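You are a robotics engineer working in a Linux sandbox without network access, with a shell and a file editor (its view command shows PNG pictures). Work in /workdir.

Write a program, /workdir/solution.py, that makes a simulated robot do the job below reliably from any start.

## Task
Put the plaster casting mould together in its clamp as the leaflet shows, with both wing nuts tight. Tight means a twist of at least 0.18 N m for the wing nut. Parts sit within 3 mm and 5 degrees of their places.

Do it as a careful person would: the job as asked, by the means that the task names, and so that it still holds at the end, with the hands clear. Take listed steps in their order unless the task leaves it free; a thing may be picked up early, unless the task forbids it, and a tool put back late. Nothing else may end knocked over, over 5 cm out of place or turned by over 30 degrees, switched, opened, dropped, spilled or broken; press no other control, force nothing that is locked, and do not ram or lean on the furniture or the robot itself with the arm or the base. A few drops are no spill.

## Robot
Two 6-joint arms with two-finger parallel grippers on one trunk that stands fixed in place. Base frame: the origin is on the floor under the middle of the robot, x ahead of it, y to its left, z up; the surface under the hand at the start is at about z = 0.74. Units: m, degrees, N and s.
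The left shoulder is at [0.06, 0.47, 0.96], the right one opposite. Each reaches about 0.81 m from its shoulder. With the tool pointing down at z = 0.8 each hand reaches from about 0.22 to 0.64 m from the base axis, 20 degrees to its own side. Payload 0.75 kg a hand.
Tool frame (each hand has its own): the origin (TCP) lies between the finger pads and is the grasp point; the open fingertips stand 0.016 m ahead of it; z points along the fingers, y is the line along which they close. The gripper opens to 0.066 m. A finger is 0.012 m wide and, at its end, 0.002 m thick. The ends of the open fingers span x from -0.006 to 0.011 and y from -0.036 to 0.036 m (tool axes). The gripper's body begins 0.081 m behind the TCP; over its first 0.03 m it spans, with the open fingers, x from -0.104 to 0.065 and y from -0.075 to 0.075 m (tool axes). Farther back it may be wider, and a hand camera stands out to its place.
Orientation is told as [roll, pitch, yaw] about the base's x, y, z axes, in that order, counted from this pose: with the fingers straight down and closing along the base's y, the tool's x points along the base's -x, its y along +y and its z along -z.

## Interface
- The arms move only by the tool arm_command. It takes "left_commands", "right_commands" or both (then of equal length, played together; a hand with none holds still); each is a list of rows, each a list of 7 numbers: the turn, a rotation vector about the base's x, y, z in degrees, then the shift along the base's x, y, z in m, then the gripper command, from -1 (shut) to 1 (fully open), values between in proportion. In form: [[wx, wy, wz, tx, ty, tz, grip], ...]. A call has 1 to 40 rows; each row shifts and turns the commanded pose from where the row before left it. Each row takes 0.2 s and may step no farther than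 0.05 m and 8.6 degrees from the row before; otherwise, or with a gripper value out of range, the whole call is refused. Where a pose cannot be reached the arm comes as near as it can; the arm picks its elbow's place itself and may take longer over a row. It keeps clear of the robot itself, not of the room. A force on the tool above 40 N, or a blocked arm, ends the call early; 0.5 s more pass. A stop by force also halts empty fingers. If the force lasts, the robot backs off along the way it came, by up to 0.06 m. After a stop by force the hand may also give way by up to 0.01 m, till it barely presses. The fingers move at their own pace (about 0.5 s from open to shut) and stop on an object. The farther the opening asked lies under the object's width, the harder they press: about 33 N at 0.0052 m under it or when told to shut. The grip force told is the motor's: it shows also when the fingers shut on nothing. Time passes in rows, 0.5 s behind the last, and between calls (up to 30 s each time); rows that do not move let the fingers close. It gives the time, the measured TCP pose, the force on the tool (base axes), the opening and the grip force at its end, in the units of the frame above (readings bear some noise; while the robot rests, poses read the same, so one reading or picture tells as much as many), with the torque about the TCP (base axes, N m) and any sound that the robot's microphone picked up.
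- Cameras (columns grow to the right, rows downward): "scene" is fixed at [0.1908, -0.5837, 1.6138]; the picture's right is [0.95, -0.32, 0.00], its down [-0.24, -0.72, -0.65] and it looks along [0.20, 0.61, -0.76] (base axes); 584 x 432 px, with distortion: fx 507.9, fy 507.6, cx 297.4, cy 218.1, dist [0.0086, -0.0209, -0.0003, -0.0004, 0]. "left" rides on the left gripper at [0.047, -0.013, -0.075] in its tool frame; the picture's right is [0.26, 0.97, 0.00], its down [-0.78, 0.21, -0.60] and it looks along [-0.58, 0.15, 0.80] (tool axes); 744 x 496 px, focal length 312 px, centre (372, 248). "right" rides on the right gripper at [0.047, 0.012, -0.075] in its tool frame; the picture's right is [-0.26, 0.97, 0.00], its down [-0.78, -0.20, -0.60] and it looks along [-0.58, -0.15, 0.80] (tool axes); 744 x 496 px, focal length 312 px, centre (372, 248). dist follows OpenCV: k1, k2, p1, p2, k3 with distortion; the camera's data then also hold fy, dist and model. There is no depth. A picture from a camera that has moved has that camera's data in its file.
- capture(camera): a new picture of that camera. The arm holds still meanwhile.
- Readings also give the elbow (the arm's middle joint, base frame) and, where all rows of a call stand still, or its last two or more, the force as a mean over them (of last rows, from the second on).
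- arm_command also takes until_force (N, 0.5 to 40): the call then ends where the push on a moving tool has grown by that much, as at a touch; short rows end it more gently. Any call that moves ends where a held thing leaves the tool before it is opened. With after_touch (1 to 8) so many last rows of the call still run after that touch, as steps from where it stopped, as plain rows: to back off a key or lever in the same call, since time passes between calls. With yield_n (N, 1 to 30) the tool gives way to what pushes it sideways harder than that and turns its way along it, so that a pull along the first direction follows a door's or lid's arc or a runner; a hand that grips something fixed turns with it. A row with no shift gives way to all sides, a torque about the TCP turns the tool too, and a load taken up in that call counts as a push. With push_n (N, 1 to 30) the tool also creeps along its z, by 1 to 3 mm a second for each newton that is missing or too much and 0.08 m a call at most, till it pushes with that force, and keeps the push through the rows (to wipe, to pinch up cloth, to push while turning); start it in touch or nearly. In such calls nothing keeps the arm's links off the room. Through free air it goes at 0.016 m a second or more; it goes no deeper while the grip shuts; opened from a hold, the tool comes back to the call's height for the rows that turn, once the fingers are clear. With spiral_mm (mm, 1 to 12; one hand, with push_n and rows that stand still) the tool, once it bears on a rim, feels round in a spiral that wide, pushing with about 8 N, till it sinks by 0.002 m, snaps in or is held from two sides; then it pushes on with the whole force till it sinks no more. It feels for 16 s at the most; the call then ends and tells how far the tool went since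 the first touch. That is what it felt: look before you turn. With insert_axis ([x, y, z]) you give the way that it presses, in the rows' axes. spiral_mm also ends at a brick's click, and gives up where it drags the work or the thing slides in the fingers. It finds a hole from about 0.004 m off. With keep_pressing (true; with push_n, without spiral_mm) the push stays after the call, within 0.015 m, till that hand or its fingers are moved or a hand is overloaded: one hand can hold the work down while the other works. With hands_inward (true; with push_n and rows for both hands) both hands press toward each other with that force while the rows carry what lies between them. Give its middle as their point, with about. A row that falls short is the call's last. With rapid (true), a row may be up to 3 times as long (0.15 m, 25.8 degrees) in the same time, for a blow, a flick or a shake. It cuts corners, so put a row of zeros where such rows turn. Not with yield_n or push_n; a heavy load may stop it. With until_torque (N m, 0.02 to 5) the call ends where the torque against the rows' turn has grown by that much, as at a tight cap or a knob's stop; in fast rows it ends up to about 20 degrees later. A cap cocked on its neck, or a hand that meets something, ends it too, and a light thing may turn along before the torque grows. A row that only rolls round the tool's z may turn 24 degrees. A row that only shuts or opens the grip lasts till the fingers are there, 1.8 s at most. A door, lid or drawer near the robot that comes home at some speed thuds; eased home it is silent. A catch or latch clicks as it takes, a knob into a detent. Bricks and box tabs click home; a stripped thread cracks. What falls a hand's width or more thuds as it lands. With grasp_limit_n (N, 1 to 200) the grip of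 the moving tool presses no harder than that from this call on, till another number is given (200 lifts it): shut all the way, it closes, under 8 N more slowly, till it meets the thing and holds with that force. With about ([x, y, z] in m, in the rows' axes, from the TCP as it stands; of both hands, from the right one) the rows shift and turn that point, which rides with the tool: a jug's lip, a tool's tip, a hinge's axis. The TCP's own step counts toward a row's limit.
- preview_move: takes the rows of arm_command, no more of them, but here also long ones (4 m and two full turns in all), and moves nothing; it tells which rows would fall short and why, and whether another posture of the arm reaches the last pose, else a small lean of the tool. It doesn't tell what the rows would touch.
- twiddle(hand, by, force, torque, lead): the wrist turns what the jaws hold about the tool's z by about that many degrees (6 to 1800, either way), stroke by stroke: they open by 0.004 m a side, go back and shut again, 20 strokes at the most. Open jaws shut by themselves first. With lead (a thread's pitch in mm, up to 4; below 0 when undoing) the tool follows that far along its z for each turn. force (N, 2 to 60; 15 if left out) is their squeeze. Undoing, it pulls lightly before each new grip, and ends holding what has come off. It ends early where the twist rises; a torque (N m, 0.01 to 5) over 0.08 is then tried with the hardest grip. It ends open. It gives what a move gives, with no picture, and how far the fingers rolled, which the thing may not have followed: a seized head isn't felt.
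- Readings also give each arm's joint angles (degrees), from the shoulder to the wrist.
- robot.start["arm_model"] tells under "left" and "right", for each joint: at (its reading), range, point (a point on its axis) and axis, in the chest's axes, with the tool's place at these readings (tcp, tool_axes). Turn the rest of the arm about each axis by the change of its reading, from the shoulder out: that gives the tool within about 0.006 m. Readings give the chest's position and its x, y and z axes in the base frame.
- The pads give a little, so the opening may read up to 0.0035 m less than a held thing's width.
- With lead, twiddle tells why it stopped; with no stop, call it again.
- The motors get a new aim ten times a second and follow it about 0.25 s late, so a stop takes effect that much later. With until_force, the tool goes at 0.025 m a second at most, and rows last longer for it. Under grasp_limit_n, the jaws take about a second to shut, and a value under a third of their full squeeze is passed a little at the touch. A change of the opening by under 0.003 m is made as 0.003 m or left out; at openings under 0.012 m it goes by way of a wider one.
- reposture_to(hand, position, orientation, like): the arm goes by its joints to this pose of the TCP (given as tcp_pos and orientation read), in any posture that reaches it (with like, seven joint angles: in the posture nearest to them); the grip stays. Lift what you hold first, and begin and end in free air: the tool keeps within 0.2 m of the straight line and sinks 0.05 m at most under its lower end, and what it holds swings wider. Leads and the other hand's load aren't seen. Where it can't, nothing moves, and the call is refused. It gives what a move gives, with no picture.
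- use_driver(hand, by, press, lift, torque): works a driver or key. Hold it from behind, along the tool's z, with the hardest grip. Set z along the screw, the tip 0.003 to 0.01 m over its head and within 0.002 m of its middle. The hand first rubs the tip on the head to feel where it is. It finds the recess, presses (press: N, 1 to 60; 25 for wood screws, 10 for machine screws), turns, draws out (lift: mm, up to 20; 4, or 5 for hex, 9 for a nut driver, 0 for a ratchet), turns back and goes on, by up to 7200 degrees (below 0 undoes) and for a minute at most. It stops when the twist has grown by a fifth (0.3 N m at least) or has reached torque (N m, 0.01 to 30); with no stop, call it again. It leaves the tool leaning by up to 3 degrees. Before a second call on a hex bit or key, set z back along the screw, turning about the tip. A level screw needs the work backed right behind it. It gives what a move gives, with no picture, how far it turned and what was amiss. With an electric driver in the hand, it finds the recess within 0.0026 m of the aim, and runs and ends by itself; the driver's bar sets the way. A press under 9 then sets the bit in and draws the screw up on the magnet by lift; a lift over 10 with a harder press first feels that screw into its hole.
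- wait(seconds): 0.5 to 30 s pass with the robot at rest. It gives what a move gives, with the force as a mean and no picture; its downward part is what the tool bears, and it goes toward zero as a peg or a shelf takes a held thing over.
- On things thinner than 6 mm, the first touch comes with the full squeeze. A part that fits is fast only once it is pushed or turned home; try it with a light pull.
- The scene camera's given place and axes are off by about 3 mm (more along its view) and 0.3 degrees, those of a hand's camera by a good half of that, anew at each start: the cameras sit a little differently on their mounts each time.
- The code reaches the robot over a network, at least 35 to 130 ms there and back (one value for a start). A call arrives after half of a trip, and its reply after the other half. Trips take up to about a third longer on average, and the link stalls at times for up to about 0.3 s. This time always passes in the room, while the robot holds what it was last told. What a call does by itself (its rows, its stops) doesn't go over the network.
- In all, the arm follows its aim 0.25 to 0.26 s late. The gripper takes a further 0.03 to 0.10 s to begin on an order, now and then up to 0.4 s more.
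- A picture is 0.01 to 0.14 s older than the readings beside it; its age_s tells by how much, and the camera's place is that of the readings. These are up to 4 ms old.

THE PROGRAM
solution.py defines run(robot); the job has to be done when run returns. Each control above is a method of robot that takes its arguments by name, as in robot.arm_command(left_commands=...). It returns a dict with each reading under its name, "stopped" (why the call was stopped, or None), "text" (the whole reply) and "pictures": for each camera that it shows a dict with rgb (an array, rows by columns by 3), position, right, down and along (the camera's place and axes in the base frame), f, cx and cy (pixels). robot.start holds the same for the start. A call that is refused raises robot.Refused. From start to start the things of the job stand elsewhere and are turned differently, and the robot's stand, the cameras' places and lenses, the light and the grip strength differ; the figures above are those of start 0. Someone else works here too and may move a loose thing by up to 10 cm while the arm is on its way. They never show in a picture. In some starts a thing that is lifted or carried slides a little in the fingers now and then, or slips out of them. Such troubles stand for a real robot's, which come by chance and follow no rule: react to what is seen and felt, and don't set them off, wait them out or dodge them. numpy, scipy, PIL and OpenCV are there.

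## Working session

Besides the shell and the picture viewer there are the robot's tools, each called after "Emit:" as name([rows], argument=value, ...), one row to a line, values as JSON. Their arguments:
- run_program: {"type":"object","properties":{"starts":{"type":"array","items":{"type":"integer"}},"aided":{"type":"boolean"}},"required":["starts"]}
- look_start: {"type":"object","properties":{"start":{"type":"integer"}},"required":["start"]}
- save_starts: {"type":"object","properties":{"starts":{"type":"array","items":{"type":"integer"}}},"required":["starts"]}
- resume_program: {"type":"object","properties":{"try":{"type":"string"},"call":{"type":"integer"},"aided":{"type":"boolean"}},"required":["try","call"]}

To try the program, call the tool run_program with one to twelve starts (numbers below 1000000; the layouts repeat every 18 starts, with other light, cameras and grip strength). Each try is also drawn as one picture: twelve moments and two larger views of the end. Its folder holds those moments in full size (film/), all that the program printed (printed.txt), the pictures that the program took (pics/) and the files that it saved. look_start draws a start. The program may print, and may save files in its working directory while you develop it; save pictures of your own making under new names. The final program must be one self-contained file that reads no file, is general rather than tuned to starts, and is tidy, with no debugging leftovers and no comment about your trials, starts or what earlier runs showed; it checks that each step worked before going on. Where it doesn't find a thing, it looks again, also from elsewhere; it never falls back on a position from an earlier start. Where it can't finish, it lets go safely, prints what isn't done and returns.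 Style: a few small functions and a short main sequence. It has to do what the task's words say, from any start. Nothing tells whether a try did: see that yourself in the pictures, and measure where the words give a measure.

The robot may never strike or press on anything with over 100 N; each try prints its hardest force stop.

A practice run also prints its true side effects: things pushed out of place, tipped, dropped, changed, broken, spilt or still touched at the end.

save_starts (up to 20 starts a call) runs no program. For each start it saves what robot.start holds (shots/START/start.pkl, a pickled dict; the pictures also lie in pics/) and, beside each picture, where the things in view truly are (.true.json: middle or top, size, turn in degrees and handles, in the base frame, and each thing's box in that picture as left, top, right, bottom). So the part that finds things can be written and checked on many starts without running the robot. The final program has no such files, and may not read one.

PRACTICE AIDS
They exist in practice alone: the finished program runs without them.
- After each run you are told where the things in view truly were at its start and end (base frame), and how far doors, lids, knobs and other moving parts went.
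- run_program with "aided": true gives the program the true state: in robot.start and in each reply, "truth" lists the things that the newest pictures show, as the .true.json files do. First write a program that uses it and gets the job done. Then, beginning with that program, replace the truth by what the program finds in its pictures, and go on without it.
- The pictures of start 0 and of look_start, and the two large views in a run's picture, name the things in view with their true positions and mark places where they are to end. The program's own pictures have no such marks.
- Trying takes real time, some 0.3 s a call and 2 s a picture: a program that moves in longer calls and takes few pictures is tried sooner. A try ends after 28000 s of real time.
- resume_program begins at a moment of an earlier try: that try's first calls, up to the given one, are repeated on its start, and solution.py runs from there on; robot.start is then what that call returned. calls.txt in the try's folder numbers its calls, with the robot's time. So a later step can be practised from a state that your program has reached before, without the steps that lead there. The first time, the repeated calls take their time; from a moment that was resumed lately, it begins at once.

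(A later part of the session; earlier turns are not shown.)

```bash
cd /workdir; cat src/p1_shapes.py; cat dev/tail.py dev/full.py; cat dev/t24.py dev/t25.py dev/ev.py
```

```text
"""Put the casting mould together in its clamp and tighten both wing nuts.

Models of the parts are fitted to the edges in the pictures. The same fit calibrates the arms,
so every pick and every placing is steered by what the hand's camera has just seen.
Lengths are in mm and angles in degrees; heights count from the table top.
"""
from collections import Counter, namedtuple
from contextlib import suppress
from functools import lru_cache
from itertools import chain, islice, product

import cv2
import numpy as np
from numpy.linalg import inv, norm
from scipy.spatial.transform import Rotation

TABLE_HEIGHT = 740
TABLE, PLASTER, PINE, TEAK, STEEL, SHADE, BLACK, ROOM = range(8)


class Trouble(Exception):
    """A step that could not be done."""


# ---------------------------------------------------------------- poses

def unit(v):
    return v / np.maximum(norm(v, axis=-1, keepdims=True), 1e-12)


def shift(x=0.0, y=0.0, z=0.0):
    T = np.eye(4)
    T[:3, 3] = x, y, z
    return T


def twist(v):
    """The pose for a shift and a rotation vector."""
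    T = shift(*v[:3])
    T[:3, :3] = cv2.Rodrigues(np.radians(v[3:]))[0]
    return T


def untwist(T):
    return np.r_[T[:3, 3], Rotation.from_matrix(T[:3, :3]).as_rotvec(degrees=True)]


def turn(axis, angle):
    return twist(np.eye(6)[3 + "xyz".index(axis)] * angle)


def bearing(v):
    return np.degrees(np.arctan2(v[1], v[0]))


def carry(T, points):
    return points @ T[:3, :3].T + T[:3, 3]


def upright(T):
    """The nearest pose that stands on the table."""
    return shift(*T[:2, 3]) @ turn("z", bearing([T[0, 0] + T[1, 1], T[1, 0] - T[0, 1]]))


def lever(points):
    """How points move under a small twist about the origin."""
    swing = np.radians(np.cross(np.eye(3), points[..., None, :])).swapaxes(-1, -2)
    return np.concatenate([np.broadcast_to(np.eye(3), swing.shape), swing], -1)


def adjoint(T):
    """Takes a small twist in the frame T to one about the origin."""
    R = T[:3, :3]
    return np.block([[R, -lever(T[:3, 3])[:, 3:] @ R], [np.zeros((3, 3)), R]])


DOWN = turn("y", 180)


# ---------------------------------------------------------------- shapes

class Block:
    """A convex solid between two polygons, less its holes."""

    def __init__(self, low, high, stuff=None, holes=()):
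        self.low, self.high = low, high = np.array(low, float), np.array(high, float)
        self.stuff, self.holes = stuff, holes
        caps = [np.cross(p, np.roll(p, -1, 0)).sum(0) for p in (low, high)]
        normals = unit(np.vstack([np.cross(np.roll(low, -1, 0) - low, high - low), *caps]))
        on = np.vstack([low, low[0], high[0]])
        self.normals = normals * np.sign(((on - (low + high).mean(0) / 2) * normals).sum(1))[:, None]
        self.offsets = (self.normals * on).sum(1)

    def gap(self, points):
        """Roughly how far points lie outside the solid."""
        outside = (points @ self.normals.T - self.offsets).max(-1)
        return np.max([outside] + [-hole.gap(points) for hole in self.holes], 0)

    def span(self, origin, rays, grow=0.0):
        """Where rays enter and leave the solid, and the normals there."""
        slope = rays @ self.normals.T
        slope[np.abs(slope) < 1e-9] = 1e-9
        t = (self.offsets + grow - self.normals @ origin) / slope
        enter, leave = np.where(slope < 0, t, -1e4), np.where(slope > 0, t, 1e4)
        return enter.max(1), leave.min(1), self.normals[enter.argmax(1)], self.normals[leave.argmin(1)]

    def edges(self, step):
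        """Rows of point, direction and, on a curved wall, the normals on either side."""
        k = len(self.low)
        pair = np.c_[self.normals[:k], np.roll(self.normals[:k], 1, 0)]
        curved = (pair[:, :3] * pair[:, 3:]).sum(1, keepdims=True) > 0.9
        start = np.vstack([self.low, self.high, self.low])
        along = np.vstack([np.roll(self.low, -1, 0), np.roll(self.high, -1, 0), self.high]) - start
        counts = np.maximum(1, np.round(norm(along, axis=1) / step)).astype(int)
        i = np.repeat(np.arange(3 * k), counts)
        share = np.concatenate([(np.arange(n) + 0.5) / n for n in counts])[:, None]
        return np.c_[start[i] + share * along[i], unit(along)[i], np.vstack([0 * pair, 0 * pair, pair * curved])[i]]


class Shape:
    """Blocks, with points along their edges. A block of no material only marks room to keep out of."""

    def __init__(self, *blocks, step=3.0):
        self.blocks, self.step = blocks, step
        rows = [(b, np.vstack([c.edges(step) for c in (b, *b.holes)])) for b in blocks if b.stuff is not None]
        self.edges = np.vstack([e[b.gap(e[:, :3]) < 0.03] for b, e in rows])
        self.points = self.edges[:, :3]
        self.centre = (self.points.min(0) + self.points.max(0)) / 2
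        self.radius = norm(self.points - self.centre, axis=1).max() + step
        (x0, y0, z0), (x1, y1, _) = self.points.min(0), self.points.max(0)
        self.sole = np.array(rect(x0, x1, y0, y1, z0))

    def gap(self, points):
        points = points[norm(points - self.centre, axis=1) < self.radius + 30]
        return min(block.gap(points).min(initial=30) for block in self.blocks)


def clearance(shape, T, other, other_T):
    """Roughly the least distance between two shapes, up to 30 mm."""
    if norm(carry(T, shape.centre) - carry(other_T, other.centre)) > shape.radius + other.radius + 30:
        return 30
    between = inv(T) @ other_T
    return min(shape.gap(carry(between, other.points)), other.gap(carry(inv(between), shape.points)))


def rect(x0, x1, y0, y1, z):
    return [[x1, y0, z], [x1, y1, z], [x0, y1, z], [x0, y0, z]]


def box(x0, x1, y0, y1, z0, z1, stuff=BLACK, holes=()):
    return Block(rect(x0, x1, y0, y1, z0), rect(x0, x1, y0, y1, z1), stuff, holes)


def square(a, b, z0, z1, stuff=None, holes=()):
    return Block(rect(-a, a, -a, a, z0), rect(-b, b, -b, b, z1), stuff, holes)


def cone(r0, r1, z0, z1, stuff=None, holes=(), x=0, y=0, n=32):
    a = np.arange(n) * 2 * np.pi / n
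    low, high = (np.c_[x + r * np.cos(a), y + r * np.sin(a), np.full(n, z)] for r, z in ((r0, z0), (r1, z1)))
    return Block(low, high, stuff, holes)


def mitred(inner, outer, z):
    return [(outer, outer, z), (-outer, outer, z), (-inner, inner, z), (inner, inner, z)]


BOARD_TOP, FOOT_FLOOR, SIDE_HEIGHT, RECESS, COLLAR_HEIGHT, BAR_HEIGHT = 18, 14, 70, 6, 22, 12
ROD_Y, ROD_TOP = 85, 145
CAVITY = cone(22, 31, 0, SIDE_HEIGHT)
WING = np.array([(9.8, 1), (14.4, 5.4), (19.6, 11.5), (19.4, 16.3), (18.5, 18.4), (15.8, 20.3), (10.8, 18.6), (7.1, 10.7)])
SHAPES = {
    "clamp": Shape(
        box(-78, 78, -115.2, 115.2, 0, 16.7, PINE),
        Block(rect(-78, 78, -115.2, 115.2, 16.7), rect(-76.7, 76.7, -113.9, 113.9, BOARD_TOP), PINE),
        square(67.7, 67.7, BOARD_TOP, 23.5, TEAK, [square(57, 57, BOARD_TOP, 22), square(57, 58.7, 22, 23.5)]),
        *[cone(3.6, 3.6, 24.8, ROD_TOP - 0.5, STEEL, y=y, n=24) for y in (ROD_Y, -ROD_Y)],
        *[cone(7.3, 7.3, BOARD_TOP, 24.8, STEEL, y=y, n=6) for y in (ROD_Y, -ROD_Y)], step=4),
    "leaflet": Shape(
        Block(rect(0, 2, -210, 210, 0), rect(148, 150, -210, 210, 257), PLASTER),
        Block(rect(0, 200, -210, 210, 0), rect(148, 200, -210, 210, 257)), step=10),
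    "foot": Shape(
        square(56, 56, 0, 19.8, PLASTER, [square(45.5, 45.5, FOOT_FLOOR, 18), square(45.5, 47.5, 18, 19.8)]),
        cone(20.8, 20.8, FOOT_FLOOR, 27, PLASTER), cone(20.8, 19, 27, 29, PLASTER)),
    "side": Shape(
        Block(mitred(15.56, 44.8, 0), mitred(21.83, 44.8, 68.9), PLASTER, [CAVITY]),
        Block(mitred(21.83, 44.8, 68.9), mitred(21.93, 43.8, SIDE_HEIGHT), PLASTER, [CAVITY])),
    "collar": Shape(square(56, 56, 0, COLLAR_HEIGHT, PLASTER, [
        square(47.5, 45.5, 0, 2), square(45.5, 45.5, 2, RECESS), cone(30, 34, RECESS, COLLAR_HEIGHT)])),
    "bar": Shape(box(-24.9, 24.9, -103, 103, 0, BAR_HEIGHT, TEAK, [
        cone(14.9, 14.9, 0, BAR_HEIGHT), *[cone(4.6, 4.6, 0, BAR_HEIGHT, y=y, n=16) for y in (ROD_Y, -ROD_Y)]])),
    "nut": Shape(
        cone(9.6, 7.6, 0, 10.6, SHADE, [cone(4.4, 4.4, 0, 10.6, n=16)], n=24),
        *[Block(*(np.c_[np.full(len(WING), x), s * WING[:, 0], WING[:, 1]] for x in (-1.8, 1.8)), SHADE)
          for s in (1, -1)], step=2),
}
TABLE_AND_TRUNK = [(Shape(box(-500, 1500, -1500, 1500, -50, 0, TABLE), box(-500, 178, -1500, 1500, 0, 140), step=1000), np.eye(4))]
FOREARM_SHAPE = Shape(box(0, 190, -22, 22, -15, 15), box(190, 320, -38, 38, -22, 22), step=8)
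FINGER = [(16.4, -1.6, 8.3, 0.2, 1.7), (-30, -17.7, 17.6, 4.5, 22), (-75, -29, 26.6, 8.7, 27)]


@lru_cache(None)
def fingers(width):
    """Both fingers in the tool's frame, from the tips back."""
    outlines = [[rect(x0, x1, s * (width / 2 + inner), s * (width / 2 + outer), z)
                 for z, x0, x1, inner, outer in FINGER] for s in (1, -1)]
    return Shape(*[Block(a, b, BLACK) for finger in outlines for a, b in zip(finger, finger[1:])])


@lru_cache(None)
def gripper(width, hand):
    """The fingers with the gripper's body, its cameras and the wrist."""
    camera = -12 if hand == "left" else 12
    return Shape(*fingers(width).blocks, box(-30, 25, -76, 76, -105, -75), box(-104, -35, -22, 22, -128, -82),
                 box(25, 62, camera - 11, camera + 11, -100, -66), cone(33, 33, -215, -105, n=8), step=6)

# ======== development only
import pickle, time, os, sys, traceback
np.set_printoptions(linewidth=200, suppress=True, precision=1)
DBG = dict(n=0, calls=0, cell=None, t0=time.time(), truth=None)
def frames_of(c): return c.things + [f for a in c.arms for f in (a.linkage, a.tool, a.fingers, a.camera)] + [c.scene]
def snapshot(c):
    F = frames_of(c); ix = lambda f: None if f is None else F.index(f)
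    enc = lambda v: ('frame', ix(v)) if isinstance(v, Frame) else ('step', v.name) if isinstance(v, Step) else v
    keep = lambda o, skip: {k: enc(v) for k, v in vars(o).items() if k not in skip and k != 'failures'}
    return dict(mean=c.belief.mean.copy(), cov=c.belief.cov.copy(), frames=[keep(f, ('belief', 'shape')) for f in F],
                arms=[keep(a, ('robot', 'reply', 'view')) for a in c.arms])
def restore(c, s):
    F = frames_of(c); dec = lambda v: F[v[1]] if isinstance(v, tuple) and len(v) == 2 and isinstance(v[0], str) and v[0] == 'frame' else next(x for x in STEPS if v[1].startswith(x.name)) if isinstance(v, tuple) and len(v) == 2 and isinstance(v[0], str) and v[0] == 'step' else v
    c.belief.mean, c.belief.cov = s['mean'].copy(), s['cov'].copy()
    for o, d in list(zip(F, s['frames'])) + list(zip(c.arms, s['arms'])): vars(o).update({k: dec(v) for k, v in d.items()})
    for a in c.arms: a.fingers.shape = fingers(round(a.width, 1))
def say(*a): print('[%d %.0fs]' % (DBG['calls'], DBG.get('time', 0)), *a, flush=True)
def mark(name):
    pickle.dump(snapshot(DBG['cell']), open('mark_%d.pkl' % DBG['calls'], 'wb')); say('MARK', name)
class Spy:
    def __init__(s, r): s.r, s.start, s.Refused = r, r.start, getattr(r, 'Refused', Exception)
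    def __getattr__(s, name):
        def call(**k):
            DBG['calls'] += 1; out = getattr(s.r, name)(**k)
            if 'time_s' in out: DBG['time'] = out['time_s']
            if out.get('truth'): DBG['truth'] = out['truth']
            if name == 'capture': DBG['pic'] = out['pictures'][k['camera']]
            else:
                if out.get('stopped'): say('STOPPED', out['stopped'])
                for l in out['text'].split('\n'):
                    if any(w in l.lower() for w in ('sound', 'short', 'heard')): say('TEXT', l[:200])
            return out
        return call
_look = Cell.look
def look_dbg(self, arm=None, seek=()):
    before = snapshot(self); t = time.process_time()
    pre = arm and arm.camera.pose()
    view = _look(self, arm, seek); DBG['n'] += 1
    pickle.dump(dict(pic=DBG['pic'], before=before, after=snapshot(self), hand=arm and arm.hand, seek=list(seek), truth=DBG['truth']), open('look_%03d.pkl' % DBG['n'], 'wb'))
    say('look', DBG['n'], arm.hand if arm else 'scene', ' '.join('%s%s' % (t.kind[:2], '?' if t.lost else '') + ('%.0f' % (t.score * 100) if t.score is not None else '') for t in self.things if t.score is not None or t.lost),
        '' if not arm else 'jump %s' % untwist(inv(pre) @ arm.camera.pose()), '%.1fs' % (time.process_time() - t))
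    return view
Cell.look = look_dbg
def start_cell(robot, resume=None, calls=0):
    robot = Spy(robot); DBG['calls'] = calls
    if resume: robot.start = pickle.load(open('/workdir/shots/0/start.pkl', 'rb'))
    c = DBG['cell'] = Cell(robot)
    if resume:
        restore(c, pickle.load(open(resume, 'rb')))
        for a in c.arms: a.reply = robot.r.start
    return c
def trace(owner, name, show):
    f = owner[name] if isinstance(owner, dict) else getattr(owner, name)
    def g(*a, **k):
        c0 = DBG['calls']; t = time.process_time(); out = f(*a, **k)
        try: msg = show(out, DBG['calls'] - c0, time.process_time() - t, *a, **k)
        except Exception as e: msg = 'trace error %r' % e
        if msg: say(msg)
        return out
    if isinstance(owner, dict): owner[name] = g
    else: setattr(owner, name, g)
def gdesc(g): return 't%d s%d l%d w%d' % (g.tilt, g.slant, g.lean, g.width)
G_ = globals()
trace(G_, 'plan', lambda m, n, t, *a: 'NO PLAN' if not m else 'PLAN %s at %s %s %s cost %.1f %s margin %d %.1fs' % (m.thing.kind, m.thing.middle(), m.arm.hand, gdesc(m.grasp), m.cost, 'seat' if m.targets[0].step else 'SPOT', a[0].margin, t))
trace(G_, 'pick', lambda ok, n, t, c, m: 'PICK %s %s %s w %.1f' % (m.thing.kind, m.arm.hand, gdesc(m.grasp), m.arm.width) + (' in hand %s score %.2f' % (untwist(m.thing.local() @ m.grasp.pose), m.thing.score or -1)))
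trace(Arm, 'settle', lambda o, n, t, a, goal, pts, tol: '  settle %d calls miss %s max %.1f q %s' % (n, (a.miss(goal, pts) / LEVEL).mean(0), norm(a.miss(goal, pts), axis=1).max(), a.linkage.q.round()))
def held(ok, n, t, c, a, watched=False, poses=()):
    th = a.load; T = DBG.get('target'); tr = [np.array(x['centre']) * 1000 - [0, 0, 740] - th.middle() for x in DBG['truth'] or [] if th.kind in x['name']]
    return '  held w %.1f sc %s %s' % (a.width, th.score, untwist(th.local() @ DOWN)) + (' off %s rot %s' % (offsets(th, T.pose()).mean(0), untwist(th.pose() @ inv(T.pose()))[3:]) if T else '') + (' err %s' % -min(tr, key=norm) if tr else '')
trace(G_, 'check_hold', held)
def truth_of(*names): return [(round(x['centre'][2] * 1000 - 740), x['yaw'], x['tilt']) for x in DBG['truth'] or [] if any(n in x['name'] for n in names)]
trace(Spanner, '__init__', lambda o, n, t, s, c, nut: 'SPANNER %s %s tilt %d gap %.2f' % (nut.seat.name, s.arm.hand, s.tilt, s.gap()))
trace(Spanner, 'release', lambda o, n, t, s, met: 'REL met %.0f gap %.2f yaw %.0f %s' % (met, s.gap(), bearing(s.nut.local()[:, 0]) % 180, truth_of('nut', 'bar')))
trace(Spanner, 'roll_to', lambda o, n, t, s, *a, **k: s.arm.width < 40 and 'roll %.0f T %.2f w %.1f lag %s' % (s.roll(), s.torque(), s.arm.width, (s.arm.command - s.arm.linkage.q).round(1)))
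def truth_near(th):
    m=th.middle(); L=[x for x in DBG['truth'] or [] if th.kind in x['name']]
    if not L: return None
    x=min(L,key=lambda x:norm(np.array(x['centre'][:2])*1000-m[:2]))
    return (np.array(x['centre'])*1000-[0,0,740]).round().tolist(), x['yaw'], x['tilt']
def lie(c,th):
    P=th.pose(); m=th.middle(); S=SHOULDER[c.nearest_arm(m).hand]
    return '%s%s at %s %s r %.0f dir %.0f'%(th.kind,' LOST'*bool(th.lost),m.round(),'up' if not tipped(P) else 'back' if P[2,1]<0 else 'ridge',norm((m-S)[:2]),(bearing(-P[:3,2] if tipped(P) else P[:3,1])-bearing(m-S))%360)
_rescue=rescue
def rescue(c,th):
    say('RESCUE',lie(c,th)); ok=_rescue(c,th); say('RESCUED',ok,'' if th.anchor is None else lie(c,th)); mark('rescued'); return ok
trace(G_,'roll_up',lambda o,n,t,c,th,b:'ROLL %s cost %.1f opening %d tool z %s'%(b.arm.hand,b.cost,b.opening,(b.path[0][:3,2]*100).round()))
trace(G_,'shove',lambda o,n,t,c,th,b:'SHOVE %s cost %.1f %s -> %s tilt %.0f'%(b.arm.hand,b.cost,carry(b.path[0],TIP).round(),carry(b.path[-1],TIP).round(),np.degrees(np.arccos(min(1,-b.path[0][2,2])))))
trace(G_,'shoving',lambda o,n,t,c,th,now:'shoving now %.1f %.0fs'%(now,t))
_place = place
def place(cell, arm, target):
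    DBG['target'] = target; th = arm.load; say('PLACE', th.kind, target.step.name if target.step else 'spot', untwist(target.local), 'cost %.1f' % target.cost); _place(cell, arm, target)
    if arm.load: say('RETARGET'); return
    say('PLACED', th.kind, 'off', untwist(inv(target.pose()) @ th.pose()), 'score %.2f' % (th.score or -1), 'UNSEATED' * bool(target.step and not th.seat)); mark('placed'); DBG['target'] = None
_send0 = Arm.send
def send_dbg(self, rows, **o):
    cmd = self.command.copy(); ok = _send0(self, rows, **o)
    if not ok and not self.reply['stopped'] and 'push_n' not in o: say('TEXT astray', cmd, self.linkage.q, np.array(self.reply[self.hand + '_joint angles']), len(rows))
    return ok
Arm.send = send_dbg
trace(G_, 'confirm', lambda o, n, t, c, th, views=(): (n or not th.seat) and 'TEXT confirm %s %d calls -> %s' % (th.kind, n, th.seat.name if th.seat else 'lost' if th.lost else 'loose'))
_run = run
trace(Cell, '__init__', lambda o, n, t, c, r: DBG.update(cell=c))
trace(Cell, 'survey', lambda o, n, t, c: mark('surveyed'))
trace(Spanner, 'run_down', lambda o, n, t, s: mark('down'))
def run(robot):
    try: _run(Spy(robot))
    except Exception: print(traceback.format_exc())
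    mark('end'); say('real %.0f cpu %.0f' % (time.time() - DBG['t0'], time.process_time()))
_run2 = run
def run(robot):
    _run2(robot); print(' ' * 2500)
from lib import *
import re
r,a,b=sys.argv[1],int(sys.argv[2]),int(sys.argv[3]); hand=None
for l in open(rundir(r)+'/printed.txt'):
    m=re.match(r'\[(\d+) \d+s\] +(.*)',l)
    if not m or int(m[1])>b: continue
    t=m[2]; vec=lambda s:np.array(s.split('[')[-1].split(']')[0].split(),float)
    if t.startswith('SPANNER'): hand=t.split()[4]
    if t.startswith('settle'): q=vec(t); base=None; ms=t[:45]
    if int(m[1])<a: continue
    if t.startswith('roll'):
        lag=vec(t)
        if base is None: base=lag; print('\n',m[1],ms,end=': ')
        d=carry(links(hand,q+base-lag)[-1],np.array([0,0,16.]))-carry(links(hand,q)[-1],np.array([0,0,16.]))
        print('%s/%s(%.0f,%.0f,%.0f)'%(t.split()[1],t.split()[3][1:],*d),end=' ')
    if t.startswith('REL'): print('\n     ',t,end='')
# total true rotation of both nuts, stroke by stroke in the tightening
import sys,glob,pickle,re,numpy as np
for d in sorted(sum((glob.glob('/workdir/runs/%03d_start%s'%(int(a.split('.')[0]),(a.split('.')+['*'])[1])) for a in sys.argv[1:]),[])):
    L=open(d+'/printed.txt').read().split('\n'); tot={}; last={}; out=[]; on=False; Ts=[]; n=None; k=0
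    for l in L:
        m=re.match(r'\[(\d+) \d+s\] +(.*)',l)
        if not m: continue
        t=m[2]
        if t.startswith('look'): n=int(t.split()[1])
        if t.startswith('SPANNER'):
            on=True; k+=1; side=t.split()[1][0]
            if k>2: out.append('| '+side.upper())
        if t.startswith('roll'): Ts.append((float(t.split()[3]),float(t.split()[5])))
        if on and t.startswith(('SPANNER','REL')):
            tr=[x for x in pickle.load(open(d+'/look_%03d.pkl'%n,'rb'))['truth'] or []]; bar=[x for x in tr if 'bar' in x['name']]
            for x in tr:
                if 'nut' in x['name'] and bar:
                    s='l' if x['centre'][1]>bar[0]['centre'][1] else 'r'
                    if s in last: dd=(last[s]-x['yaw']+40)%360-40; tot[s]=tot.get(s,0)+dd
                    last[s]=x['yaw']
            if t.startswith('REL'):
                if k>2 and Ts: out.append('%d+%d=%d(%.2f%s)'%(tot.get('l',0),tot.get('r',0),tot.get('l',0)+tot.get('r',0),max(x[0] for x in Ts),'P' if Ts[-1][1]>26 else ''))
            Ts=[]
    if on: print(d[-12:],' '.join(out),'\n')
import sys,glob,re
# compact events per run: ev.py RUN[.START]
r=sys.argv[1].split('.')
for d in sorted(glob.glob('/workdir/runs/%03d_start%s'%(int(r[0]),r[1] if len(r)>1 else '*'))):
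    try: L=open(d+'/printed.txt').read().split('\n')
    except OSError: continue
    out=[]; hs=[]; rel=0; last=''
    for l in L:
        m=re.match(r'\[(\d+) (\d+)s\] +(.*)',l)
        if not m:
            if l.strip() and not l.strip().startswith(('~','^')): out.append('\n  !! '+l.strip()[:150]+'\n ')
            continue
        t=re.sub(r'\s+',' ',m[3]).replace('[ ','[').replace(' ]',']')
        if t.startswith('look'): last=t.split()[1]
        elif t.startswith('PICK'): p=t.split(); hs=[]; out.append('| %s#%s %s %s %s'%(m[1],last,p[1],p[2][0],'/'.join(x for x in p[3:7] if x not in('s0','l0'))))
        elif t.startswith('held'):
            o=re.search(r'off \[(.*?)\]',t)
            if o: hs.append('%.0f'%float(o[1].split()[2]))
        elif t.startswith('PLACED'): out.append('(%s)%s'%(','.join(hs[2:]),' UNSEATED'*('UNSEATED' in t))); hs=[]
        elif t.startswith('PLACE'): out.append('*' if 'spot' in t else ''); hs=[]
        elif t.startswith('STOPPED') and 'left the tool' not in t: out.append('[%s STOP %s]'%(m[1],re.sub(r'STOPPED stopped in row \d+ |; the comm.*|the |\(.*?\)','',t)[:60]))
        elif t.startswith('TEXT'): out.append('[%s %s]'%(m[1],t[5:70]))
        elif t.startswith('SPANNER'): p=t.split(); out.append('| %s %s-nut %s t%s g%s:'%(m[1],p[1][0],p[4][0],p[6],p[8]))
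        elif t.startswith('REL'): out.append(t.split()[4][:-1])
        elif t.split()[0] in ('DROP','RESCUE','RESCUED','ROLL','SHOVE','NO'): out.append('\n     %s#%s %s'%(m[1],last,t))
        elif t.startswith('MARK surv'): out.append('survey %s'%m[1])
        elif t.startswith('real'): out.append(t)
    print('==',d.split('/')[-1],' '.join(x for x in out if x))
```

```bash
cd /workdir/dev; python t25.py 62 61; ls ../runs | tail -30
```

```text
/061_start90 | R 1991+1822=3813(0.31) | L 2167+1822=3989(0.17) 2340+1821=4161(0.31) 2423+1819=4242(0.57P) | R 2422+1862=4284(0.28) 2422+2021=4443(0.26) 2422+2159=4581(0.38) | L 2422+2159=4581(0.60) 

/061_start91 | R 1881+1832=3713(0.26) 1881+2011=3892(0.31) | L 2012+2011=4023(0.15) 2185+2011=4196(0.13) 2321+2009=4330(0.30) 2321+2009=4330(0.68) | R 2321+2059=4380(0.31) 2319+2146=4465(0.28) 2318+2157=4475(0.64P) | L 2317+2157=4474(0.57) 

/061_start92 | R 2036+1937=3973(0.17) 2036+2115=4151(0.17) 2028+2268=4296(0.57) | L 2137+2264=4401(0.57) | R 2136+2273=4409(0.16) 2135+2273=4408(0.62) | L 2164+2272=4436(0.78) 

/061_start93 | R 2050+2180=4230(0.17) 2051+2269=4320(0.66) | L 2102+2268=4370(0.36) 2139+2267=4406(0.53) | R 2138+2313=4451(0.36) | L 2222+2312=4534(0.38) 2221+2311=4532(0.14) 

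/061_start94 | R 2076+2191=4267(0.16) 2076+2196=4272(0.31) | L 2197+2196=4393(0.63) | R 2196+2337=4533(0.47) 2195+2344=4539(0.30) | L 2281+2343=4624(0.46) 2281+2343=4624(0.84) 

/061_start96 | R 2064+1840=3904(0.21) 2064+2032=4096(0.12) 2064+2198=4262(0.17) 2064+2230=4294(0.32) | L 2168+2229=4397(0.52) | R 2165+2301=4466(0.53) | L 2235+2300=4535(0.31) 2235+2299=4534(0.18) 

/061_start98 | R 1989+2035=4024(0.31) | L 2172+2035=4207(0.25) 2232+2035=4267(0.34) 2301+2034=4335(0.32) 2327+2036=4363(0.28P) | R 2327+2205=4532(0.56) | L 2353+2204=4557(0.43P) 

062_start100 | R 2145+2092=4237(0.17) 2145+2241=4386(0.35) | L 2147+2241=4388(0.33) 2300+2241=4541(0.39) 2302+2240=4542(0.35) 2308+2240=4548(0.31) 2318+2240=4558(0.83) | R 2317+2241=4558(0.30) 2316+2244=4560(0.35) 2315+2244=4559(0.37) 2314+2246=4560(0.84P) | L 2317+2246=4563(0.18) 2318+2246=4564(0.36) 2317+2245=4562(0.34) 2318+2245=4563(0.35) 2317+2244=4561(0.61) 

062_start101 | R 2006+2007=4013(0.17) 2006+2179=4185(0.23) 2006+2282=4288(0.55) | L 2126+2280=4406(0.54) | R 2126+2293=4419(0.61) | L 2165+2290=4455(0.69) 

062_start102 | R 1943+1926=3869(0.12) 1943+2077=4020(0.20) 1943+2268=4211(0.20) 1942+2315=4257(0.25) 1943+2328=4271(0.42) | L 1996+2328=4324(0.50) 2085+2326=4411(0.42) 2160+2325=4485(0.28) 2160+2323=4483(0.50P) | R 2160+2325=4485(0.24) | L 2160+2323=4483(0.45) 2160+2320=4480(0.64P) 

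062_start103 | R 1923+1922=3845(0.18) 1923+1922=3845(0.31) | L 1976+1922=3898(0.37) 2039+1922=3961(0.28) 2179+1922=4101(0.41) 2237+1922=4159(0.35) 2367+1919=4286(0.32) 2389+1919=4308(0.39P) | R 2389+1954=4343(0.30) 2389+1982=4371(0.17) 2386+2054=4440(0.19) 2387+2070=4457(0.37) 2389+2043=4432(0.50) | L 2409+2044=4453(0.58) 

062_start104 | R 2016+2159=4175(0.14) 2016+2268=4284(0.31) | L 2188+2267=4455(1.00) | R 2188+2267=4455(0.94P) | L 2188+2267=4455(0.55) 

062_start105 | R 1987+1839=3826(0.18) 1987+1874=3861(0.13) 1987+2018=4005(0.19) 1987+2051=4038(0.21) 1987+2190=4177(0.21) 1987+2231=4218(0.14) 1988+2261=4249(0.34) | L 2160+2256=4416(0.67) | R 2160+2340=4500(0.45) 2157+2335=4492(0.45P) | L 2160+2335=4495(0.34) 

062_start106 | R 1986+2165=4151(0.17) 1983+2336=4319(0.60) | L 2160+2334=4494(0.52P) | R 2160+2336=4496(0.43) 2159+2364=4523(0.48) 2159+2364=4523(1.21) | L 2160+2364=4524(0.36) 2160+2363=4523(0.83) 

062_start107 | R 2014+2194=4208(0.18) 2014+2250=4264(0.38) | L 2064+2249=4313(0.15) 2163+2248=4411(0.52) | R 2162+2271=4433(0.30) 2161+2323=4484(0.49) 2162+2324=4486(0.25) 2161+2324=4485(0.80) | L 2186+2323=4509(0.41P) 

062_start108 | R 1984+2019=4003(0.16) 1984+2202=4186(0.16) 1971+2321=4292(0.33) | L 1993+2320=4313(0.66) | R 1992+2336=4328(0.17) 1985+2368=4353(0.97) | L 2006+2368=4374(1.08) 

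062_start109 | R 1827+1830=3657(0.23) 1827+1993=3820(0.25P) | L 2008+1993=4001(0.14) 2188+1993=4181(0.16) 2283+1993=4276(0.65) | R 2283+2293=4576(0.47) 2284+2292=4576(0.52) | L 2313+2292=4605(0.72) 

056_start85
056_start86
056_start87
056_start88
056_start89
057_start82
058_start82
059_start84
060_start84
061_start90
061_start91
061_start92
061_start93
061_start94
061_start95
061_start96
061_start97
061_start98
061_start99
062_start100
062_start101
062_start102
062_start103
062_start104
062_start105
062_start106
062_start107
062_start108
062_start109
063_start108
```

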